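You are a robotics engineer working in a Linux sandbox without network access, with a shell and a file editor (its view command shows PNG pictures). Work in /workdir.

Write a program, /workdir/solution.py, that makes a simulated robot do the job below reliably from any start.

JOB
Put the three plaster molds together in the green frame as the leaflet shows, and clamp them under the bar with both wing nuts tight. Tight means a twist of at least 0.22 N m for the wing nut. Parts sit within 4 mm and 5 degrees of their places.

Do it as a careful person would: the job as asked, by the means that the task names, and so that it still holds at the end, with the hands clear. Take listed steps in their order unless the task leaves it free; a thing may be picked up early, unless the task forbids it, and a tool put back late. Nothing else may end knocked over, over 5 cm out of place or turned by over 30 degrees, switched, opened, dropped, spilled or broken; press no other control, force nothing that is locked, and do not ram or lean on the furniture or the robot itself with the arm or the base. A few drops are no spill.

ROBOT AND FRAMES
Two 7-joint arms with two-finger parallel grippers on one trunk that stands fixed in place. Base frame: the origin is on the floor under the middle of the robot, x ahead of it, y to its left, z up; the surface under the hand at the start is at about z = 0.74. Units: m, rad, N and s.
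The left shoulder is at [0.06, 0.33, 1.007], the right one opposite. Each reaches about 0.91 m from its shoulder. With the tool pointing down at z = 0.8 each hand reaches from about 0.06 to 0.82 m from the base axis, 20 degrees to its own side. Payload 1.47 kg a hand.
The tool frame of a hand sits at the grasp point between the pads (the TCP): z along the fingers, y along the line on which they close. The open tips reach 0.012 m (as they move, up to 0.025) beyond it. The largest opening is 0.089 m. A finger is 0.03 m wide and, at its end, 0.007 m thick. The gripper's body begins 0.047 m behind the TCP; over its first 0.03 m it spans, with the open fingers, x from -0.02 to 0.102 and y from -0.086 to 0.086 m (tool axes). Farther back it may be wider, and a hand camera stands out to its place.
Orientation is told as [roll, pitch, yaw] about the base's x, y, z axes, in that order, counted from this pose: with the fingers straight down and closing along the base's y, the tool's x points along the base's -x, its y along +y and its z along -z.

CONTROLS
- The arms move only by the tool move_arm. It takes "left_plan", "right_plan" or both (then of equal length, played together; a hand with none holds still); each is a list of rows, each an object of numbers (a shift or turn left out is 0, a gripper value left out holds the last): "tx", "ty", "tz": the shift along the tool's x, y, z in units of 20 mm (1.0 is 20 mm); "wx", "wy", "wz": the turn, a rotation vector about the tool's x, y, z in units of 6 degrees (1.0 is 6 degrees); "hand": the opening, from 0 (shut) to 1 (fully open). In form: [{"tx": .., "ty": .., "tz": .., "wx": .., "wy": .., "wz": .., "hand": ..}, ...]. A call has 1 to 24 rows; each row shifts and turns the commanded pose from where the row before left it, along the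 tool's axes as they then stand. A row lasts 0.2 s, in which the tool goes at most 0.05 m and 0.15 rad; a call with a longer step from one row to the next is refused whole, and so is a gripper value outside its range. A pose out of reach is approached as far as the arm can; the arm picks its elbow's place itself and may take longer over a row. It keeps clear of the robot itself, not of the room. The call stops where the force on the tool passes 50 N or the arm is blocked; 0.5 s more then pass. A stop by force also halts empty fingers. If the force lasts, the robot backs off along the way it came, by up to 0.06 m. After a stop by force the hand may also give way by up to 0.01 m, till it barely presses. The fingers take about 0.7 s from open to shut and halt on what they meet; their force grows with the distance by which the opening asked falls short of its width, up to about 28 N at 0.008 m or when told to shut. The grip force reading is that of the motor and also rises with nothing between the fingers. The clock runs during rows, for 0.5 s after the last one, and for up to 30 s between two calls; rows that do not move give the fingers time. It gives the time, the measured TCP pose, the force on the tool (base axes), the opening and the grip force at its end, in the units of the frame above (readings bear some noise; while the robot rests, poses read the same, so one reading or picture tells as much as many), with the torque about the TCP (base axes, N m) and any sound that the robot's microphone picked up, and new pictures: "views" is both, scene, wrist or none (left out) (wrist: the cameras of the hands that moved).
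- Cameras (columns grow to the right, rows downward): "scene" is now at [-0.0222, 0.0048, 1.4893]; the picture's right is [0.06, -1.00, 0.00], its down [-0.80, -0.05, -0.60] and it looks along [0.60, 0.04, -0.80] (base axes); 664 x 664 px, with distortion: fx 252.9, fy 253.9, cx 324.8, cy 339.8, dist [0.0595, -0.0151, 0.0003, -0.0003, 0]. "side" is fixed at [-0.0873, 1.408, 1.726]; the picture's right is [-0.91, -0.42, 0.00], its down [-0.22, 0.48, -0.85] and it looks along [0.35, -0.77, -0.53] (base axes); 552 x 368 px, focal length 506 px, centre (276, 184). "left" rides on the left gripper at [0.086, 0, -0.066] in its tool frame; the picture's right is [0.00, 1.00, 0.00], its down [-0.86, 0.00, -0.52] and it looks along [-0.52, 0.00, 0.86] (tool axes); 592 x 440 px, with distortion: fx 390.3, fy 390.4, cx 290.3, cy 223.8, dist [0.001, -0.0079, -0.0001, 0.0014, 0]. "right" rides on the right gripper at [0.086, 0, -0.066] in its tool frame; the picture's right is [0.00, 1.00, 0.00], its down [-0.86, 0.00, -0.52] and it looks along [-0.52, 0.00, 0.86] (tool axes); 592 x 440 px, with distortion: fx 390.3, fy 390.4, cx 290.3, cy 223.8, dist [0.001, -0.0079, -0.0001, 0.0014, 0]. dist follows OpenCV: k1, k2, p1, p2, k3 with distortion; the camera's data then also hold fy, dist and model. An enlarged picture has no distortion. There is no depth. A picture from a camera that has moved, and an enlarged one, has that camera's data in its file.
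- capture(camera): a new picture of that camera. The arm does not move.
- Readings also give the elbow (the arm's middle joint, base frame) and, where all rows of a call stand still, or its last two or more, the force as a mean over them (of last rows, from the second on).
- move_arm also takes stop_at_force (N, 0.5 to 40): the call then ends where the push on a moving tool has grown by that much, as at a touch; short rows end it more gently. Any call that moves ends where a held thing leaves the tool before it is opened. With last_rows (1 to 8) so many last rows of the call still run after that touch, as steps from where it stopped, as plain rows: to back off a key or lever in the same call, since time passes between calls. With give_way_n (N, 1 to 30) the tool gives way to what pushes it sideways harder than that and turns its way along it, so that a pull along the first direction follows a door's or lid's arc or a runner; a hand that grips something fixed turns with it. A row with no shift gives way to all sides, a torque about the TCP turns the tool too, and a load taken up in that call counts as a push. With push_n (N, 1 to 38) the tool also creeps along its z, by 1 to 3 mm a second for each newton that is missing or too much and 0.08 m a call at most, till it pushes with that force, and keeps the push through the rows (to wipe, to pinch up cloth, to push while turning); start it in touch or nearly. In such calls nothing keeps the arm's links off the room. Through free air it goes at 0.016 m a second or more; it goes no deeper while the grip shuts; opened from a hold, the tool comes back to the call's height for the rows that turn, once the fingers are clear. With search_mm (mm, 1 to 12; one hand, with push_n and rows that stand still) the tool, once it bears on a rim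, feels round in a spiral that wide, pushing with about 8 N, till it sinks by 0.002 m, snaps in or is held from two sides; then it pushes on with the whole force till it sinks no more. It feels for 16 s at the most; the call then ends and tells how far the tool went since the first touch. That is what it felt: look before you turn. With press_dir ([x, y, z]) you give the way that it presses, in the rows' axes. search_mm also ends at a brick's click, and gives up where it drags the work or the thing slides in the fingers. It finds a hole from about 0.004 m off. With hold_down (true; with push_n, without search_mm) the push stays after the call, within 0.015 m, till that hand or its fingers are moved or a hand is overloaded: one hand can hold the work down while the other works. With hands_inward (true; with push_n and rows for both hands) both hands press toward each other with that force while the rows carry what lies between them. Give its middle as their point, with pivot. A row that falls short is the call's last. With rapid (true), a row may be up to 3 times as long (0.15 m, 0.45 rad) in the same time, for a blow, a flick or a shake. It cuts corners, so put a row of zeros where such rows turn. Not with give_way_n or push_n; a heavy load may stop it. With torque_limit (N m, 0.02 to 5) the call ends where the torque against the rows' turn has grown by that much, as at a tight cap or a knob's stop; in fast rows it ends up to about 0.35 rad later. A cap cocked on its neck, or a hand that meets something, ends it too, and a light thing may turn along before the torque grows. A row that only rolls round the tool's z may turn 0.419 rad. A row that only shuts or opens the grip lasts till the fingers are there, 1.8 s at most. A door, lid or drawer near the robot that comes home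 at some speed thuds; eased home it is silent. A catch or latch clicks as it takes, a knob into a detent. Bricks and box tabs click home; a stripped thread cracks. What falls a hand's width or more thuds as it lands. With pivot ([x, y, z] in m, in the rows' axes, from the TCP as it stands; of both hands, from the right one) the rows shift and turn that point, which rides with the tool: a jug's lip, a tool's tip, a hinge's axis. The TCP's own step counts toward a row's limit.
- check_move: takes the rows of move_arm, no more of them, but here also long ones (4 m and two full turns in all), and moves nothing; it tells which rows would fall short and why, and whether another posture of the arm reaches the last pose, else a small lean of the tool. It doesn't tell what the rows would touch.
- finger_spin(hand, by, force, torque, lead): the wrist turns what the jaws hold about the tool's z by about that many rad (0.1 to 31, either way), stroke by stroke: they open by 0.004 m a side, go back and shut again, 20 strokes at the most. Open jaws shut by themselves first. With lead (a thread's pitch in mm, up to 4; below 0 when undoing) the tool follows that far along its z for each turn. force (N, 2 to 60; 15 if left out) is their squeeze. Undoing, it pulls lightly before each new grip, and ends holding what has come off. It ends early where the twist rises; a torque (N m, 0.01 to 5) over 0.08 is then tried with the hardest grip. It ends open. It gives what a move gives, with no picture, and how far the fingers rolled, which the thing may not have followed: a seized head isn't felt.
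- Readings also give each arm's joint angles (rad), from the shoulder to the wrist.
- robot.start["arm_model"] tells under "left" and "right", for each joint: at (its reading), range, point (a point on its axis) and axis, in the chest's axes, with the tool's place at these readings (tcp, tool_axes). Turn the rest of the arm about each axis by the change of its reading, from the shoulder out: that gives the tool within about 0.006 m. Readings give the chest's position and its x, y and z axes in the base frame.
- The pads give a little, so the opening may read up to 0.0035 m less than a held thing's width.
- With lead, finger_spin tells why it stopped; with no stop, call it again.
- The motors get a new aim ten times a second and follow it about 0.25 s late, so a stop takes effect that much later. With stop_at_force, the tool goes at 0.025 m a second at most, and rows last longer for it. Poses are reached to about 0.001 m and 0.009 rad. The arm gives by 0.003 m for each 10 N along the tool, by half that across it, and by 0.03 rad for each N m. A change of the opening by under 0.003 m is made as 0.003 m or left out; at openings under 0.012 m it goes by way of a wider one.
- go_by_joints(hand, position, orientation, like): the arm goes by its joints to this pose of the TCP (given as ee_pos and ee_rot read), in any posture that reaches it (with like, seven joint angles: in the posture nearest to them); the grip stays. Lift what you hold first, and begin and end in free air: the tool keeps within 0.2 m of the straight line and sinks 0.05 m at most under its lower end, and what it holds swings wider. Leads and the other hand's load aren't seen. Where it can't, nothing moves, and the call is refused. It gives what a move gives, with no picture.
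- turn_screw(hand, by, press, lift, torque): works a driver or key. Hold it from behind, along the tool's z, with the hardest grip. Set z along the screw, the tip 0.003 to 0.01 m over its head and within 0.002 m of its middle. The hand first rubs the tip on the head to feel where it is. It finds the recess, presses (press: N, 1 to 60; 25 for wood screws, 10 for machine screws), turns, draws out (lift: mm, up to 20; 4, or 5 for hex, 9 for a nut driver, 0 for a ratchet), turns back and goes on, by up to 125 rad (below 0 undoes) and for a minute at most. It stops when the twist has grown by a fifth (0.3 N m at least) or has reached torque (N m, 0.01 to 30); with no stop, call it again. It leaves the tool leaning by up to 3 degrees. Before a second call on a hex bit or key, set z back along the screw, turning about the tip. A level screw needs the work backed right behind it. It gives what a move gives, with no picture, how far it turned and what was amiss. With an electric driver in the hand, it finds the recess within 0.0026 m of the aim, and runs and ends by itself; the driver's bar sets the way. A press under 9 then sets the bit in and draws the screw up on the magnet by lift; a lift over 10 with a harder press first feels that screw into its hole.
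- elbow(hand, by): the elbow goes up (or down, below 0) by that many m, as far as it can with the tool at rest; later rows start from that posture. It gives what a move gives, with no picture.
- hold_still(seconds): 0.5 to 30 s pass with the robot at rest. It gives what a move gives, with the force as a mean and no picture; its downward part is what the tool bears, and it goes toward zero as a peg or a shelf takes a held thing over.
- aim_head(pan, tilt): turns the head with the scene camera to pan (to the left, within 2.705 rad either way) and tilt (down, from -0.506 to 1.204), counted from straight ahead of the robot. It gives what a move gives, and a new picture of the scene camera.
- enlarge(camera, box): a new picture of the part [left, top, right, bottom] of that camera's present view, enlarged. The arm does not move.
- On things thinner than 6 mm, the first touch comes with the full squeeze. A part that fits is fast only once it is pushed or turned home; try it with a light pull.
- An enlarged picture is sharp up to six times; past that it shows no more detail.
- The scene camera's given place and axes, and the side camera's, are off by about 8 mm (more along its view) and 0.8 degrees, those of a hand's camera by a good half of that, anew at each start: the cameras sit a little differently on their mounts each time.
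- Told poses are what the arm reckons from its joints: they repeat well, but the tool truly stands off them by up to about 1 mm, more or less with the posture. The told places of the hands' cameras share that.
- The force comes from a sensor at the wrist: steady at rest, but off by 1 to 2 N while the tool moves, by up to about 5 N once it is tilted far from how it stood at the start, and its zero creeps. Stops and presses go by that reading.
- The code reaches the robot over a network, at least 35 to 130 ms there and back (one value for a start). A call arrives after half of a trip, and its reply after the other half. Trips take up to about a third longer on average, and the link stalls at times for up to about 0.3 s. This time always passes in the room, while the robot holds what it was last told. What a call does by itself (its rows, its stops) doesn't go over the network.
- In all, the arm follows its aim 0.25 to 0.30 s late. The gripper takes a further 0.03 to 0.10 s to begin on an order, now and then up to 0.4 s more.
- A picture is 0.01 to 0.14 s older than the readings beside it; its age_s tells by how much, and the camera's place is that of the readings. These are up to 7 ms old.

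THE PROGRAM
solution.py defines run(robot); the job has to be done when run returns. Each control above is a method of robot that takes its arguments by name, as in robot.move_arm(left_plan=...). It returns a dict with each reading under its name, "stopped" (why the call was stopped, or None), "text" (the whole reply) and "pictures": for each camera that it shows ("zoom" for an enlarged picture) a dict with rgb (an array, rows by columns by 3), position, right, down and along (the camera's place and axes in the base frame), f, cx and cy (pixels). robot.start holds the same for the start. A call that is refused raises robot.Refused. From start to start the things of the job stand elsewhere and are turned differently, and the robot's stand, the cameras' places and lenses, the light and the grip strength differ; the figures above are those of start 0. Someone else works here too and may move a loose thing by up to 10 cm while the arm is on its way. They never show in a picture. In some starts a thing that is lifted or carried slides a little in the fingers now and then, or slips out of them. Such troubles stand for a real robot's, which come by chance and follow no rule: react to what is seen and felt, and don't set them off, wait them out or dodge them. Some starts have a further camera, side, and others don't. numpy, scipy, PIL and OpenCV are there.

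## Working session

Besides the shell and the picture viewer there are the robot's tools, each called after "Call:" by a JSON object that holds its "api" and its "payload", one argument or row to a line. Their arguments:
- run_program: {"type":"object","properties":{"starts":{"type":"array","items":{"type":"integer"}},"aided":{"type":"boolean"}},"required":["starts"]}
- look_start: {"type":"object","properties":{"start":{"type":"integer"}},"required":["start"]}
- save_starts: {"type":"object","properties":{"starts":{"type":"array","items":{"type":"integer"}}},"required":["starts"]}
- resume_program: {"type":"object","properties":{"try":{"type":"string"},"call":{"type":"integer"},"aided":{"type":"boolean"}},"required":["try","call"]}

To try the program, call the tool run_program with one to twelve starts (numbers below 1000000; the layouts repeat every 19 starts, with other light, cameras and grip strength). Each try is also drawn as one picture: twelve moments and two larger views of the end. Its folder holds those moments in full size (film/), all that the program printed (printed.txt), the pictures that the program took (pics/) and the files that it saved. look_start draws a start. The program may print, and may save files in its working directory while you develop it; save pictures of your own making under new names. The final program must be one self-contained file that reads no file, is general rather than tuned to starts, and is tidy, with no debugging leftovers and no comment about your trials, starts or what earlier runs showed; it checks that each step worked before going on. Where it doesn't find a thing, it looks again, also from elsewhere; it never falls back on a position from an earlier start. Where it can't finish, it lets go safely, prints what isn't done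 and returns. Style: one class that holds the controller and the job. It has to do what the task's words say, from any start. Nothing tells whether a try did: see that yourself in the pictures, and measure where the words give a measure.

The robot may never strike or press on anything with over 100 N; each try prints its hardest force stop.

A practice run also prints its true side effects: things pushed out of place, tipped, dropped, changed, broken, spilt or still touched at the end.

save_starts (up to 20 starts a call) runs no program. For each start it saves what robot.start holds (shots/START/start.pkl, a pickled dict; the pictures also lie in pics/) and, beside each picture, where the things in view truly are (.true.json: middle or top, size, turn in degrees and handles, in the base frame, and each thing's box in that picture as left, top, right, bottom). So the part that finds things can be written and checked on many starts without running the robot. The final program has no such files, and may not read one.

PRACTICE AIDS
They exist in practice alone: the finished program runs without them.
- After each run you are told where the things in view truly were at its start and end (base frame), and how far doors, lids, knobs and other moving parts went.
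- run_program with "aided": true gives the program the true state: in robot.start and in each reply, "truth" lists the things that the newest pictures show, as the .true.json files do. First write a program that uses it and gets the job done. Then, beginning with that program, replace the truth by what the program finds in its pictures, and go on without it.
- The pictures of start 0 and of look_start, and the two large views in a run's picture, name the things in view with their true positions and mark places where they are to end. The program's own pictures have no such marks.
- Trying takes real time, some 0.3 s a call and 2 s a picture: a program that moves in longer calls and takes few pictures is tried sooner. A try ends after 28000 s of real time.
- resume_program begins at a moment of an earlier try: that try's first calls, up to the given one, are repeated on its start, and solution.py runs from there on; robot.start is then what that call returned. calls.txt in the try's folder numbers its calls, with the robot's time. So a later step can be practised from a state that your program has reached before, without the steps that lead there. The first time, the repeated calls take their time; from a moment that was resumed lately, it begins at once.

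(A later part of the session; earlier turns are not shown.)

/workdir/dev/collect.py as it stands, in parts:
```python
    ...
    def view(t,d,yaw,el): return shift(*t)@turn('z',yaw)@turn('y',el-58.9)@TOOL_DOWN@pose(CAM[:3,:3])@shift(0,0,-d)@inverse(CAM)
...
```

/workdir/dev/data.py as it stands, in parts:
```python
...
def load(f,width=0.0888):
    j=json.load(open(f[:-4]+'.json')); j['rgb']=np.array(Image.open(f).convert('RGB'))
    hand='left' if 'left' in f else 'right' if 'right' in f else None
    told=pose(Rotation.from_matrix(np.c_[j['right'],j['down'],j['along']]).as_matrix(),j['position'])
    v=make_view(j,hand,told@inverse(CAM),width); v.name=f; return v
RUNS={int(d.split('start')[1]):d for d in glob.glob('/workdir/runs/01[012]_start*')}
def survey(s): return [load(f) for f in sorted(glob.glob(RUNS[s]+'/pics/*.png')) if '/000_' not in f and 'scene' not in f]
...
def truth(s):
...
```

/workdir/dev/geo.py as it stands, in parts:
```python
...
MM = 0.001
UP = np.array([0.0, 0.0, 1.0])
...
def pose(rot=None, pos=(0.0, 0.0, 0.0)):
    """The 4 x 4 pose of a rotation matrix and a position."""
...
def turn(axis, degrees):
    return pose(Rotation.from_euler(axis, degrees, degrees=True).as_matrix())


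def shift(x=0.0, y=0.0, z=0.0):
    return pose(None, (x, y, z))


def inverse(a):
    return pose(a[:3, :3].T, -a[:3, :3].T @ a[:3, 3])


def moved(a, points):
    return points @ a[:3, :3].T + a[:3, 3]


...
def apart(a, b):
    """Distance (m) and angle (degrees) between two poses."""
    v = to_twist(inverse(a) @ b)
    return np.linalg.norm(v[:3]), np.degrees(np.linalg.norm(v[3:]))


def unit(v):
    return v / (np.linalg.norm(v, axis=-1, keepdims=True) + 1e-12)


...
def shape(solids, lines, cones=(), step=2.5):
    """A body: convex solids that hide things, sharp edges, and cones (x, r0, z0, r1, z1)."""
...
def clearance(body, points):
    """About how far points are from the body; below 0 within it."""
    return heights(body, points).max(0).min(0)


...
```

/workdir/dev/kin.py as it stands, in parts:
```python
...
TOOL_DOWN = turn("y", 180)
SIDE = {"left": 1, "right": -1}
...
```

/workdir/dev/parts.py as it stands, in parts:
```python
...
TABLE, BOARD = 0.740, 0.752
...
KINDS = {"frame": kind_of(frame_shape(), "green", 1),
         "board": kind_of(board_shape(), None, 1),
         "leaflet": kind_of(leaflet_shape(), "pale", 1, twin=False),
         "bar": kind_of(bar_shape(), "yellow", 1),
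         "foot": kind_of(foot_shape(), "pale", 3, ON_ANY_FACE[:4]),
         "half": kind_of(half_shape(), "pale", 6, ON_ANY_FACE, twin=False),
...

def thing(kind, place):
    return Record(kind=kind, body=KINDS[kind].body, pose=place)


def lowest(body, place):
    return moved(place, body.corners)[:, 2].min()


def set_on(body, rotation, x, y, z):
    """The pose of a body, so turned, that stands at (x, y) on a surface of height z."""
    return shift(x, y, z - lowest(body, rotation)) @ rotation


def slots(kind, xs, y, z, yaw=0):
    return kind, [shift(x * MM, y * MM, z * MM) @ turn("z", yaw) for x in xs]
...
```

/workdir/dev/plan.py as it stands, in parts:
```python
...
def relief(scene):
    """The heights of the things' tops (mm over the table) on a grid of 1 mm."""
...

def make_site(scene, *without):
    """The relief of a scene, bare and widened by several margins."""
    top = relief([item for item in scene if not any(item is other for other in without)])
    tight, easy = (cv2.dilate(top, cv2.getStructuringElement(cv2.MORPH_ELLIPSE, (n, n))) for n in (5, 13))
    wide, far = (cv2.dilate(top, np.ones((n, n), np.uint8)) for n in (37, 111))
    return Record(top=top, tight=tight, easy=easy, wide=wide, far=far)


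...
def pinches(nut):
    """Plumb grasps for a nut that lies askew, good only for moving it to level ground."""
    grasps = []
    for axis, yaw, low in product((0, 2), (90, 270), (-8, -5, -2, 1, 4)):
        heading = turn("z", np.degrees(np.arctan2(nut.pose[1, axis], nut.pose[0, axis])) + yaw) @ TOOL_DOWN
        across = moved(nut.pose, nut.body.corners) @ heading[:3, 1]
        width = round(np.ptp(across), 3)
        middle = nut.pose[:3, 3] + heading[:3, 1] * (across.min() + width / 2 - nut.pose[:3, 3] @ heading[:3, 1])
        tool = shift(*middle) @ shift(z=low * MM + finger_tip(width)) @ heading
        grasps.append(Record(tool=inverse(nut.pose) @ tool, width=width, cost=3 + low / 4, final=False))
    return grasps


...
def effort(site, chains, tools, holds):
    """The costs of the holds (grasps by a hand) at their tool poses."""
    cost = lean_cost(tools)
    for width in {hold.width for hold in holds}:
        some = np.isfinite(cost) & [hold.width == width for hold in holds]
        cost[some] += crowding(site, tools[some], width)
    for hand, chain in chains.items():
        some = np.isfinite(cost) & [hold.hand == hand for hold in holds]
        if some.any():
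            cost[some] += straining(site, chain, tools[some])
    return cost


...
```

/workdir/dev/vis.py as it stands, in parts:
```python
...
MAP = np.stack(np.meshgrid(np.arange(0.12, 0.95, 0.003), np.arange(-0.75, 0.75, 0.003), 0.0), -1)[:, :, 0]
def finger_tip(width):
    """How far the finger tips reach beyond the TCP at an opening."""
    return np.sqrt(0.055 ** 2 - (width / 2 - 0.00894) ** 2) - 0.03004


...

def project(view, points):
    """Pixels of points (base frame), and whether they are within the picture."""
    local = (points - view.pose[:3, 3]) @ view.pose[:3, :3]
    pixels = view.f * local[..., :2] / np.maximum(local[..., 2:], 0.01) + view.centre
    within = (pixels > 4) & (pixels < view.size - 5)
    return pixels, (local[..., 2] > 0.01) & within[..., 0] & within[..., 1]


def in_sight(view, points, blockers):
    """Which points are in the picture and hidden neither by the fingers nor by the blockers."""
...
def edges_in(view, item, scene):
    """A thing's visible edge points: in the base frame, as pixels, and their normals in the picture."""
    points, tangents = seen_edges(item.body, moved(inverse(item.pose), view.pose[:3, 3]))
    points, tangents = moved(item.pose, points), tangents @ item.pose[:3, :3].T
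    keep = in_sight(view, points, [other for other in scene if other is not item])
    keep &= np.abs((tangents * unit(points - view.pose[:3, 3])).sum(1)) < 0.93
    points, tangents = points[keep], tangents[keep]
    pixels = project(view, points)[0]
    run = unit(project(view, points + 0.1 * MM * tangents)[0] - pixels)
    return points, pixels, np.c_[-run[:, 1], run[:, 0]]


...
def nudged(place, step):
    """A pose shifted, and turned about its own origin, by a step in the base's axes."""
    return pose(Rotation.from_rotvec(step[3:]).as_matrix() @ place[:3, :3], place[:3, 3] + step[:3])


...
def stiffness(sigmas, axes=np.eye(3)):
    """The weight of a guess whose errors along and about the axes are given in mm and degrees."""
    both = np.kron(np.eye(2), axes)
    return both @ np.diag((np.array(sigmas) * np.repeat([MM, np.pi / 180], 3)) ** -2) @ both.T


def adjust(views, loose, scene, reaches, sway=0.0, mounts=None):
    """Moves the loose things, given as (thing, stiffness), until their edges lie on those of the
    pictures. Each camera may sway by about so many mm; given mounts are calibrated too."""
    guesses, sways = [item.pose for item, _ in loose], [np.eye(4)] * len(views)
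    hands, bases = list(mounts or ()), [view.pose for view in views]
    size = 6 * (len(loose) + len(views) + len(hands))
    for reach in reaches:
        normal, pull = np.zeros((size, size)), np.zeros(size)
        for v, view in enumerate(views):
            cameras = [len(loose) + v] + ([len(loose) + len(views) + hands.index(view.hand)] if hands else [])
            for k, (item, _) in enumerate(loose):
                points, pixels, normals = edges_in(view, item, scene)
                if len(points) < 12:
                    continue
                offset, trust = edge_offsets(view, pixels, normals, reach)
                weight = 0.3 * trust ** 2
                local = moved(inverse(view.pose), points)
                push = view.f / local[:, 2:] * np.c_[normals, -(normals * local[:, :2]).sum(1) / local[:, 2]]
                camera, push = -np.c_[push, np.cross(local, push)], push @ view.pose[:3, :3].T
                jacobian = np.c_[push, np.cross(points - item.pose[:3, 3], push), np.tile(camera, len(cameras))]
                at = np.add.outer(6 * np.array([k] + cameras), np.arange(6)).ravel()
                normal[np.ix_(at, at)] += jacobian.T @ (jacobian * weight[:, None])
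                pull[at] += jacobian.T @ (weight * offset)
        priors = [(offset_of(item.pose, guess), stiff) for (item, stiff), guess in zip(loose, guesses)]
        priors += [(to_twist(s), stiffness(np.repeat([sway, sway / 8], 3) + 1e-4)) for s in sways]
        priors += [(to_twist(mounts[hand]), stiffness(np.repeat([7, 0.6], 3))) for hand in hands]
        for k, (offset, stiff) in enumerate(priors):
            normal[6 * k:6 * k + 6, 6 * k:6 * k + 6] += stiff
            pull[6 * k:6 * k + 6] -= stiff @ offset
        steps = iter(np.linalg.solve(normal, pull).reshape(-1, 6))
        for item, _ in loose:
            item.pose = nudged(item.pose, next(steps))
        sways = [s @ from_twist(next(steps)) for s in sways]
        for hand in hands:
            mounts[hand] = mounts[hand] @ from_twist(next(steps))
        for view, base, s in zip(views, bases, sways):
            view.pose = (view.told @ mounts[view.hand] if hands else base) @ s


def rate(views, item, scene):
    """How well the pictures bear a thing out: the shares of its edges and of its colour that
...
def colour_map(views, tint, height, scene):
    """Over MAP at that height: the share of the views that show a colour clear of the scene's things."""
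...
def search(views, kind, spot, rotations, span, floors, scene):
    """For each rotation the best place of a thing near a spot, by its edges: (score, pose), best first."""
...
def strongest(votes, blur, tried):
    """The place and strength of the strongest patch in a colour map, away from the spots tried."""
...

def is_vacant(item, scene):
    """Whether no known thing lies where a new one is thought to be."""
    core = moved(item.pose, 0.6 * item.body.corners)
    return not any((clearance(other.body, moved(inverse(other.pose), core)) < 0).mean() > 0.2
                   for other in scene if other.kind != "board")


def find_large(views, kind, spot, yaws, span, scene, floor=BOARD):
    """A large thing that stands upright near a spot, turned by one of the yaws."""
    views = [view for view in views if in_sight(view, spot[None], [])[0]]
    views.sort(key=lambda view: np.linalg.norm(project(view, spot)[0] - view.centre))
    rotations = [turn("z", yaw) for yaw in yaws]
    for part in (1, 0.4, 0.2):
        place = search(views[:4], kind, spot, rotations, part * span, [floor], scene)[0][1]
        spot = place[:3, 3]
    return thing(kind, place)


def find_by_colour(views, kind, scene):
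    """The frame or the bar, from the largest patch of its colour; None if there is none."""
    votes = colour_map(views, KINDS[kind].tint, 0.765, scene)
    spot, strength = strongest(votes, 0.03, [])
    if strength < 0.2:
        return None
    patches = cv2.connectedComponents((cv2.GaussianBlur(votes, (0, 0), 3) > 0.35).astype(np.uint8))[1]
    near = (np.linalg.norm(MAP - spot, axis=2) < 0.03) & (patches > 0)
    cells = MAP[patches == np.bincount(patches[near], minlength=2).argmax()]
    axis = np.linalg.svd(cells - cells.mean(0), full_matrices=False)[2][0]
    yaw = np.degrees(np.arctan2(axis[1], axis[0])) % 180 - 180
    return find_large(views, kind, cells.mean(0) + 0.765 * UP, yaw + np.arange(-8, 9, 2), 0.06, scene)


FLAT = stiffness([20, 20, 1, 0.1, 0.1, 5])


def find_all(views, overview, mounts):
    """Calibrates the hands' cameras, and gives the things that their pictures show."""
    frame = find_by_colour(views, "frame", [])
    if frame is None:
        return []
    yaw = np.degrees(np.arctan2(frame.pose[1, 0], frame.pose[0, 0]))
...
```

```bash
cd /workdir/dev; cat > /tmp/g.py <<'EOF'
from data import *
def patch_of(views, tint, scene):
    votes = colour_map(views, tint, 0.765, scene)
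    spot, strength = strongest(votes, 0.03, [])
    patches = cv2.connectedComponents((cv2.GaussianBlur(votes, (0, 0), 3) > 0.35).astype(np.uint8))[1]
    near = (np.linalg.norm(MAP - spot, axis=2) < 0.03) & (patches > 0)
    cells = MAP[patches == np.bincount(patches[near], minlength=2).argmax()]
    return strength,cells.mean(0),len(cells)
for s in sorted(RUNS):
    ov=load(sorted(glob.glob(RUNS[s]+'/pics/0*_scene.png'))[-1]); F=truth(s)[-1][1]
    st,c,n=patch_of([ov],'green',[]); print(s,round(st,2),((c-F)[:2]*1000).round(),n, end=' | ')
    V=survey(s); votes=colour_map(V,'orange',0.78,[]); sp,st=strongest(votes,0.02,[]); m=cv2.GaussianBlur(votes,(0,0),2)>0.3
    print(sp[:2]-F[:2],round(st,2),m.sum(), (MAP[m].min(0)[:2],MAP[m].max(0)[:2]) if m.any() else '')
EOF
./py /tmp/g.py
```

```text
8 0.71 [-21.  12.] 3778 | [0.1  0.52] 0.83 2536 (array([0.6 , 0.57]), array([0.8 , 0.74]))
19 0.72 [  4. -11.] 4021 | [0.1  0.52] 0.82 2315 (array([0.65, 0.51]), array([0.84, 0.66]))
20 0.7 [-4.  5.] 3608 | [0.11 0.52] 0.8 2045 (array([0.55, 0.42]), array([0.74, 0.55]))
21 0.7 [-13.  11.] 3691 | [0.12 0.51] 0.66 968 (array([0.5 , 0.52]), array([0.68, 0.59]))
22 0.71 [ -5. -13.] 3762 | [0.1  0.52] 0.81 2237 (array([0.5 , 0.46]), array([0.69, 0.61]))
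23 0.7 [-8.  5.] 3675 | [0.11 0.5 ] 0.66 942 (array([0.49, 0.46]), array([0.67, 0.54]))
24 0.7 [-4. -4.] 3608 | [0.1  0.52] 0.82 2336 (array([0.6 , 0.52]), array([0.79, 0.67]))
25 0.71 [-31.  -6.] 3900 | [0.17 0.56] 0.76 2408 (array([0.54, 0.52]), array([0.74, 0.67]))
26 0.7 [-15.  -1.] 3637 | [0.11 0.52] 0.83 2341 (array([0.55, 0.42]), array([0.75, 0.56]))
28 0.72 [ 5. -8.] 4202 | [0.1  0.52] 0.81 2198 (array([0.55, 0.51]), array([0.74, 0.66]))
29 0.71 [  0. -12.] 3829 | [0.16 0.56] 0.75 2141 (array([0.6 , 0.43]), array([0.8 , 0.56]))
30 0.7 [3. 8.] 3685 | [0.11 0.52] 0.83 2349 (array([0.5 , 0.46]), array([0.7 , 0.61]))
31 0.71 [  4. -11.] 3780 | [0.1  0.52] 0.82 2079 (array([0.5 , 0.42]), array([0.68, 0.56]))
32 0.72 [-18.  16.] 3926 | [0.1  0.53] 0.81 2626 (array([0.55, 0.42]), array([0.75, 0.59]))
33 0.7 [-12.  -2.] 3643 | [0.1  0.53] 0.83 2416 (array([0.6 , 0.52]), array([0.79, 0.68]))
34 0.71 [-11.  -1.] 3648 | [0.1  0.53] 0.82 2498 (array([0.5 , 0.51]), array([0.7 , 0.68]))
35 0.71 [-4.  1.] 3964 | [0.1  0.52] 0.83 2553 (array([0.55, 0.46]), array([0.75, 0.62]))
36 0.71 [4. 8.] 3782 | [0.12 0.5 ] 0.71 1096 (array([0.56, 0.46]), array([0.74, 0.54]))
37 0.71 [ 7. -7.] 3778 | [0.12 0.5 ] 0.7 1120 (array([0.61, 0.45]), array([0.79, 0.54]))
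```

```bash
cd /workdir/dev; cp vis.py vis_old.py; python - <<'EOF'
t=open('parts.py').read()
t=t.replace('''def thing(kind, place):
    return Record(kind=kind, body=KINDS[kind].body, pose=place)
''','''def thing(kind, place):
    """A thing of the scene; its riders are the things that sit fast on it."""
    return Thing(kind=kind, body=KINDS[kind].body, pose=place, riders=[])


def set_pose(item, place):
    for rider in item.riders:
        rider.pose = place @ inverse(item.pose) @ rider.pose
    item.pose = place


def but(items, *left_out):
    return [item for item in items if not any(item is other for other in left_out)]
'''.replace("Thing(","Record("))
open('parts.py','w').write(t)

t=open('vis.py').read()
t=t.replace('''            for k, (item, _) in enumerate(loose):
                points, pixels, normals = edges_in(view, item, scene)
                if len(points) < 12:
                    continue
''','''            for k, (item, _) in enumerate(loose):
                edges = [edges_in(view, part, scene) for part in [item] + item.riders]
                points, pixels, normals = (np.vstack(column) for column in zip(*edges))
                if len(points) < 12:
                    continue
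''')
t=t.replace("            item.pose = nudged(item.pose, next(steps))","            set_pose(item, nudged(item.pose, next(steps)))")
t=t.replace("keep = in_sight(view, points, [other for other in scene if other is not item])","keep = in_sight(view, points, but(scene, item))")
t=t.replace('''def project(view, points):''','''def reduced(view, by):
    """The view with so many times fewer pixels each way."""
    image = cv2.resize(view.image, None, fx=1 / by, fy=1 / by, interpolation=cv2.INTER_AREA)
    return Record(**dict(vars(view), image=image, f=view.f / by, centre=(view.centre + 0.5) / by - 0.5,
                         size=view.size // by))


def project(view, points):''')
a=t.index('def is_vacant'); 
t=t[:a]+'''def is_vacant(item, scene):
    """Whether no known thing lies where a new one is thought to be."""
    core = moved(item.pose, 0.6 * item.body.corners)
    return not any(apart(item.pose, other.pose)[0] < 0.015
                   or (clearance(other.body, moved(inverse(other.pose), core)) < 0).mean() > 0.2
                   for other in scene if other.kind != "board")


def find_large(views, kind, spot, yaws, span, scene, floor=BOARD):
    """A large thing that stands upright near a spot, turned by one of the yaws."""
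    views = [view for view in views if in_sight(view, spot[None], [])[0]]
    views.sort(key=lambda view: np.linalg.norm(project(view, spot)[0] - view.centre))
    rotations = [turn("z", yaw) for yaw in yaws]
    for part in (1, 0.4, 0.2):
        place = search(views[:4], kind, spot, rotations, part * span, [floor], scene)[0][1]
        spot = place[:3, 3]
    return thing(kind, place)


def patch_of(views, tint, scene):
    """The cells of MAP in the strongest large patch of a colour; None if there is none."""
    votes = colour_map(views, tint, 0.765, scene)
    spot, strength = strongest(votes, 0.03, [])
    patches = cv2.connectedComponents((cv2.GaussianBlur(votes, (0, 0), 3) > 0.35).astype(np.uint8))[1]
    near = (np.linalg.norm(MAP - spot, axis=2) < 0.03) & (patches > 0)
    return MAP[patches == np.bincount(patches[near]).argmax()] if strength > 0.2 and near.any() else None


FLAT = stiffness([20, 20, 1, 0.1, 0.1, 5])
SLIDING = stiffness([30, 30, 0.01, 0.001, 0.001, 5])


def find_by_colour(views, kind, scene):
    """The frame or the bar, from the patch of its colour; None if there is none."""
    cells = patch_of(views, KINDS[kind].tint, scene)
    if cells is None:
        return None
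    axis = np.linalg.svd(cells - cells.mean(0), full_matrices=False)[2][0]
    yaw = np.degrees(np.arctan2(axis[1], axis[0])) % 180 - 180
    return find_large(views, kind, cells.mean(0) + 0.765 * UP, yaw + np.arange(-8, 9, 2), 0.06, scene)


def find_setting(views, overview, mounts):
    """Calibrates the hands' cameras, and gives frame, board, leaflet and bar; nothing without the frame."""
    frame = find_by_colour(views, "frame", [])
    if frame is None:
        return []
    yaws = heading(frame.pose) + np.arange(-30, 31, 2)
    leaflet = find_large([overview], "leaflet", moved(frame.pose, np.array([0, 0.19, 0])), yaws, 0.12, [], TABLE)
    bar = find_by_colour(views, "bar", [frame, leaflet])
    scene = [frame, leaflet] + [bar] * (bar is not None)
    adjust(views, [(item, FLAT) for item in but(scene, leaflet)], scene, (20, 16, 12, 10, 7, 5, 4), 0.5, mounts)
    boards = [find_large(some, "board", frame.pose[:3, 3], yaws[10:-10], 0.15, scene, TABLE)
              for some in ([overview], views)]
    for item in boards + [leaflet]:
        adjust(views, [(item, SLIDING)], scene, (24, 24, 16, 16, 10, 7, 5))
    return [frame, max(boards, key=lambda board: rate(views, board, scene).edges)] + scene[1:]


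def find_rag(views):
    """The orange rag as an obstacle, in a list that is empty if there is none."""
    cells = patch_of(views, "orange", [])
    if cells is None:
        return []
    middle = cells.mean(0)
    solid = np.r_[cells - middle, 0.7 * (cells - middle) + 0.08 * UP] / MM
    return [Record(body=shape([solid[ConvexHull(solid).vertices]], []), pose=shift(*middle + TABLE * UP))]


def on_table(board):
    """The part of MAP that isn't beyond the table's front edge, which the board lies close to."""
    return moved(inverse(board.pose), MAP)[..., 1] > -0.2
'''
open('vis.py','w').write(t)
t=open('geo.py').read()
t=t.replace('''def unit(v):''','''def heading(a, axis=0):
    """The yaw (degrees) of one of a pose's axes."""
    return np.degrees(np.arctan2(a[1, axis], a[0, axis]))


def unit(v):''')
open('geo.py','w').write(t)
t=open('plan.py').read()
t=t.replace('''def make_site(scene, *without):
    """The relief of a scene, bare and widened by several margins."""
    top = relief([item for item in scene if not any(item is other for other in without)])''','''def make_site(scene):
    """The relief of a scene, bare and widened by several margins."""
    top = relief(scene)''')
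t=t.replace('''        heading = turn("z", np.degrees(np.arctan2(nut.pose[1, axis], nut.pose[0, axis])) + yaw) @ TOOL_DOWN
        across = moved(nut.pose, nut.body.corners) @ heading[:3, 1]
        width = round(np.ptp(across), 3)
        middle = nut.pose[:3, 3] + heading[:3, 1] * (across.min() + width / 2 - nut.pose[:3, 3] @ heading[:3, 1])
        tool = shift(*middle) @ shift(z=low * MM + finger_tip(width)) @ heading
''','''        tool = shift(*nut.pose[:3, 3]) @ turn("z", heading(nut.pose, axis) + yaw) @ TOOL_DOWN
        across = moved(inverse(tool) @ nut.pose, nut.body.corners)[:, 1]
        width = round(np.ptp(across), 3)
        tool = tool @ shift(0, across.min() + width / 2, -low * MM - finger_tip(width))
''')
t=t.replace('''        some = np.isfinite(cost) & [hold.width == width for hold in holds]''','''        some = np.isfinite(cost) & (np.array([hold.width for hold in holds]) == width)''')
t=t.replace('''        some = np.isfinite(cost) & [hold.hand == hand for hold in holds]''','''        some = np.isfinite(cost) & np.array([hold.hand == hand for hold in holds], bool)''')
open('plan.py','w').write(t)
EOF
cat > /tmp/j.py <<'EOF'
from data import *
for s in (list(map(int,sys.argv[1:])) or sorted(RUNS)):
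    V=survey(s); t0=time.time(); mounts={h:np.eye(4) for h in SIDE}
    ov=load(sorted(glob.glob(RUNS[s]+'/pics/0*_scene.png'))[-1])
    sc=find_setting(V,ov,mounts)
    F=sc[0].pose; rel=lambda k:(lambda p:(p[:3,3]*1000).round().astype(int).tolist()+[round(heading(p))])(inverse(F)@[t for t in sc if t.kind==k][0].pose)
    print(s,'%.0fs'%(time.time()-t0),len(sc),rel('board'),rel('leaflet'),rel('bar'),[round(rate(V,t,sc).edges,2) for t in sc],len(find_rag(V)),flush=True)
EOF
(./py /tmp/j.py 8 19 20 21 22 23 24 25 26 > /tmp/o1.txt 2>&1 &); ./py /tmp/j.py 28 29 30 31 32 33 34 35 36 37; cat /tmp/o1.txt
```

```text
28 5s 4 [0, -59, 1, 0] [-9, 173, -10, -6] [0, -119, 10, 0] [np.float64(0.63), np.float64(0.53), np.float64(0.46), np.float64(0.72)] 1
29 4s 4 [0, -60, 1, 0] [-96, 161, -10, -6] [0, -120, 10, 0] [np.float64(0.68), np.float64(0.59), np.float64(0.52), np.float64(0.74)] 1
30 4s 4 [1, -60, 0, 0] [-32, 162, -11, 7] [1, -120, 10, 0] [np.float64(0.61), np.float64(0.44), np.float64(0.55), np.float64(0.7)] 1
31 4s 4 [-1, -60, 0, 0] [-33, 184, -10, 9] [0, -120, 10, 0] [np.float64(0.69), np.float64(0.69), np.float64(0.44), np.float64(0.75)] 1
32 4s 4 [-1, -60, 0, 0] [-21, 183, -10, 11] [0, -120, 10, 0] [np.float64(0.67), np.float64(0.6), np.float64(0.42), np.float64(0.81)] 1
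33 4s 4 [0, -61, 1, 0] [-36, 190, -10, 5] [0, -121, 10, 0] [np.float64(0.66), np.float64(0.63), np.float64(0.46), np.float64(0.8)] 1
34 4s 4 [-1, -60, 1, 0] [-8, 164, -10, -3] [0, -120, 10, 0] [np.float64(0.69), np.float64(0.59), np.float64(0.42), np.float64(0.79)] 1
35 5s 4 [-1, -60, 1, 0] [5, 177, -10, -8] [0, -120, 10, 0] [np.float64(0.67), np.float64(0.65), np.float64(0.63), np.float64(0.75)] 1
36 5s 4 [0, -60, 0, 0] [80, 156, -10, 6] [0, -120, 10, 0] [np.float64(0.69), np.float64(0.53), np.float64(0.39), np.float64(0.78)] 1
37 4s 4 [-1, -60, 0, 0] [4, 153, -11, 4] [0, -120, 10, 0] [np.float64(0.66), np.float64(0.63), np.float64(0.56), np.float64(0.75)] 1
8 6s 4 [-2, -60, 0, 0] [28, 161, -11, 6] [0, -120, 10, 0] [np.float64(0.69), np.float64(0.54), np.float64(0.43), np.float64(0.78)] 1
19 4s 4 [-5, -60, 0, 0] [22, 143, -11, 4] [0, -120, 10, 0] [np.float64(0.62), np.float64(0.5), np.float64(0.45), np.float64(0.77)] 1
20 4s 4 [-1, -60, 0, 0] [13, 177, -10, 14] [0, -120, 10, 0] [np.float64(0.68), np.float64(0.68), np.float64(0.41), np.float64(0.77)] 1
21 4s 4 [-2, -60, 0, 0] [-22, 192, -11, -16] [0, -120, 10, 0] [np.float64(0.66), np.float64(0.54), np.float64(0.5), np.float64(0.75)] 1
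22 4s 4 [-1, -60, 1, 0] [-38, 152, -10, 3] [0, -120, 10, 0] [np.float64(0.66), np.float64(0.66), np.float64(0.52), np.float64(0.72)] 1
23 4s 4 [-1, -60, 0, 0] [59, 146, -11, 1] [0, -120, 10, 0] [np.float64(0.67), np.float64(0.65), np.float64(0.43), np.float64(0.76)] 1
24 5s 4 [-1, -60, 1, 0] [3, 176, -10, 13] [0, -120, 10, 0] [np.float64(0.67), np.float64(0.59), np.float64(0.51), np.float64(0.71)] 1
25 3s 4 [-1, -60, 1, 0] [-8, 192, -11, 5] [0, -121, 10, 0] [np.float64(0.67), np.float64(0.55), np.float64(0.61), np.float64(0.86)] 1
26 3s 4 [-1, -61, 1, 0] [-38, 136, -10, 0] [0, -121, 10, 0] [np.float64(0.64), np.float64(0.61), np.float64(0.61), np.float64(0.73)] 1
```

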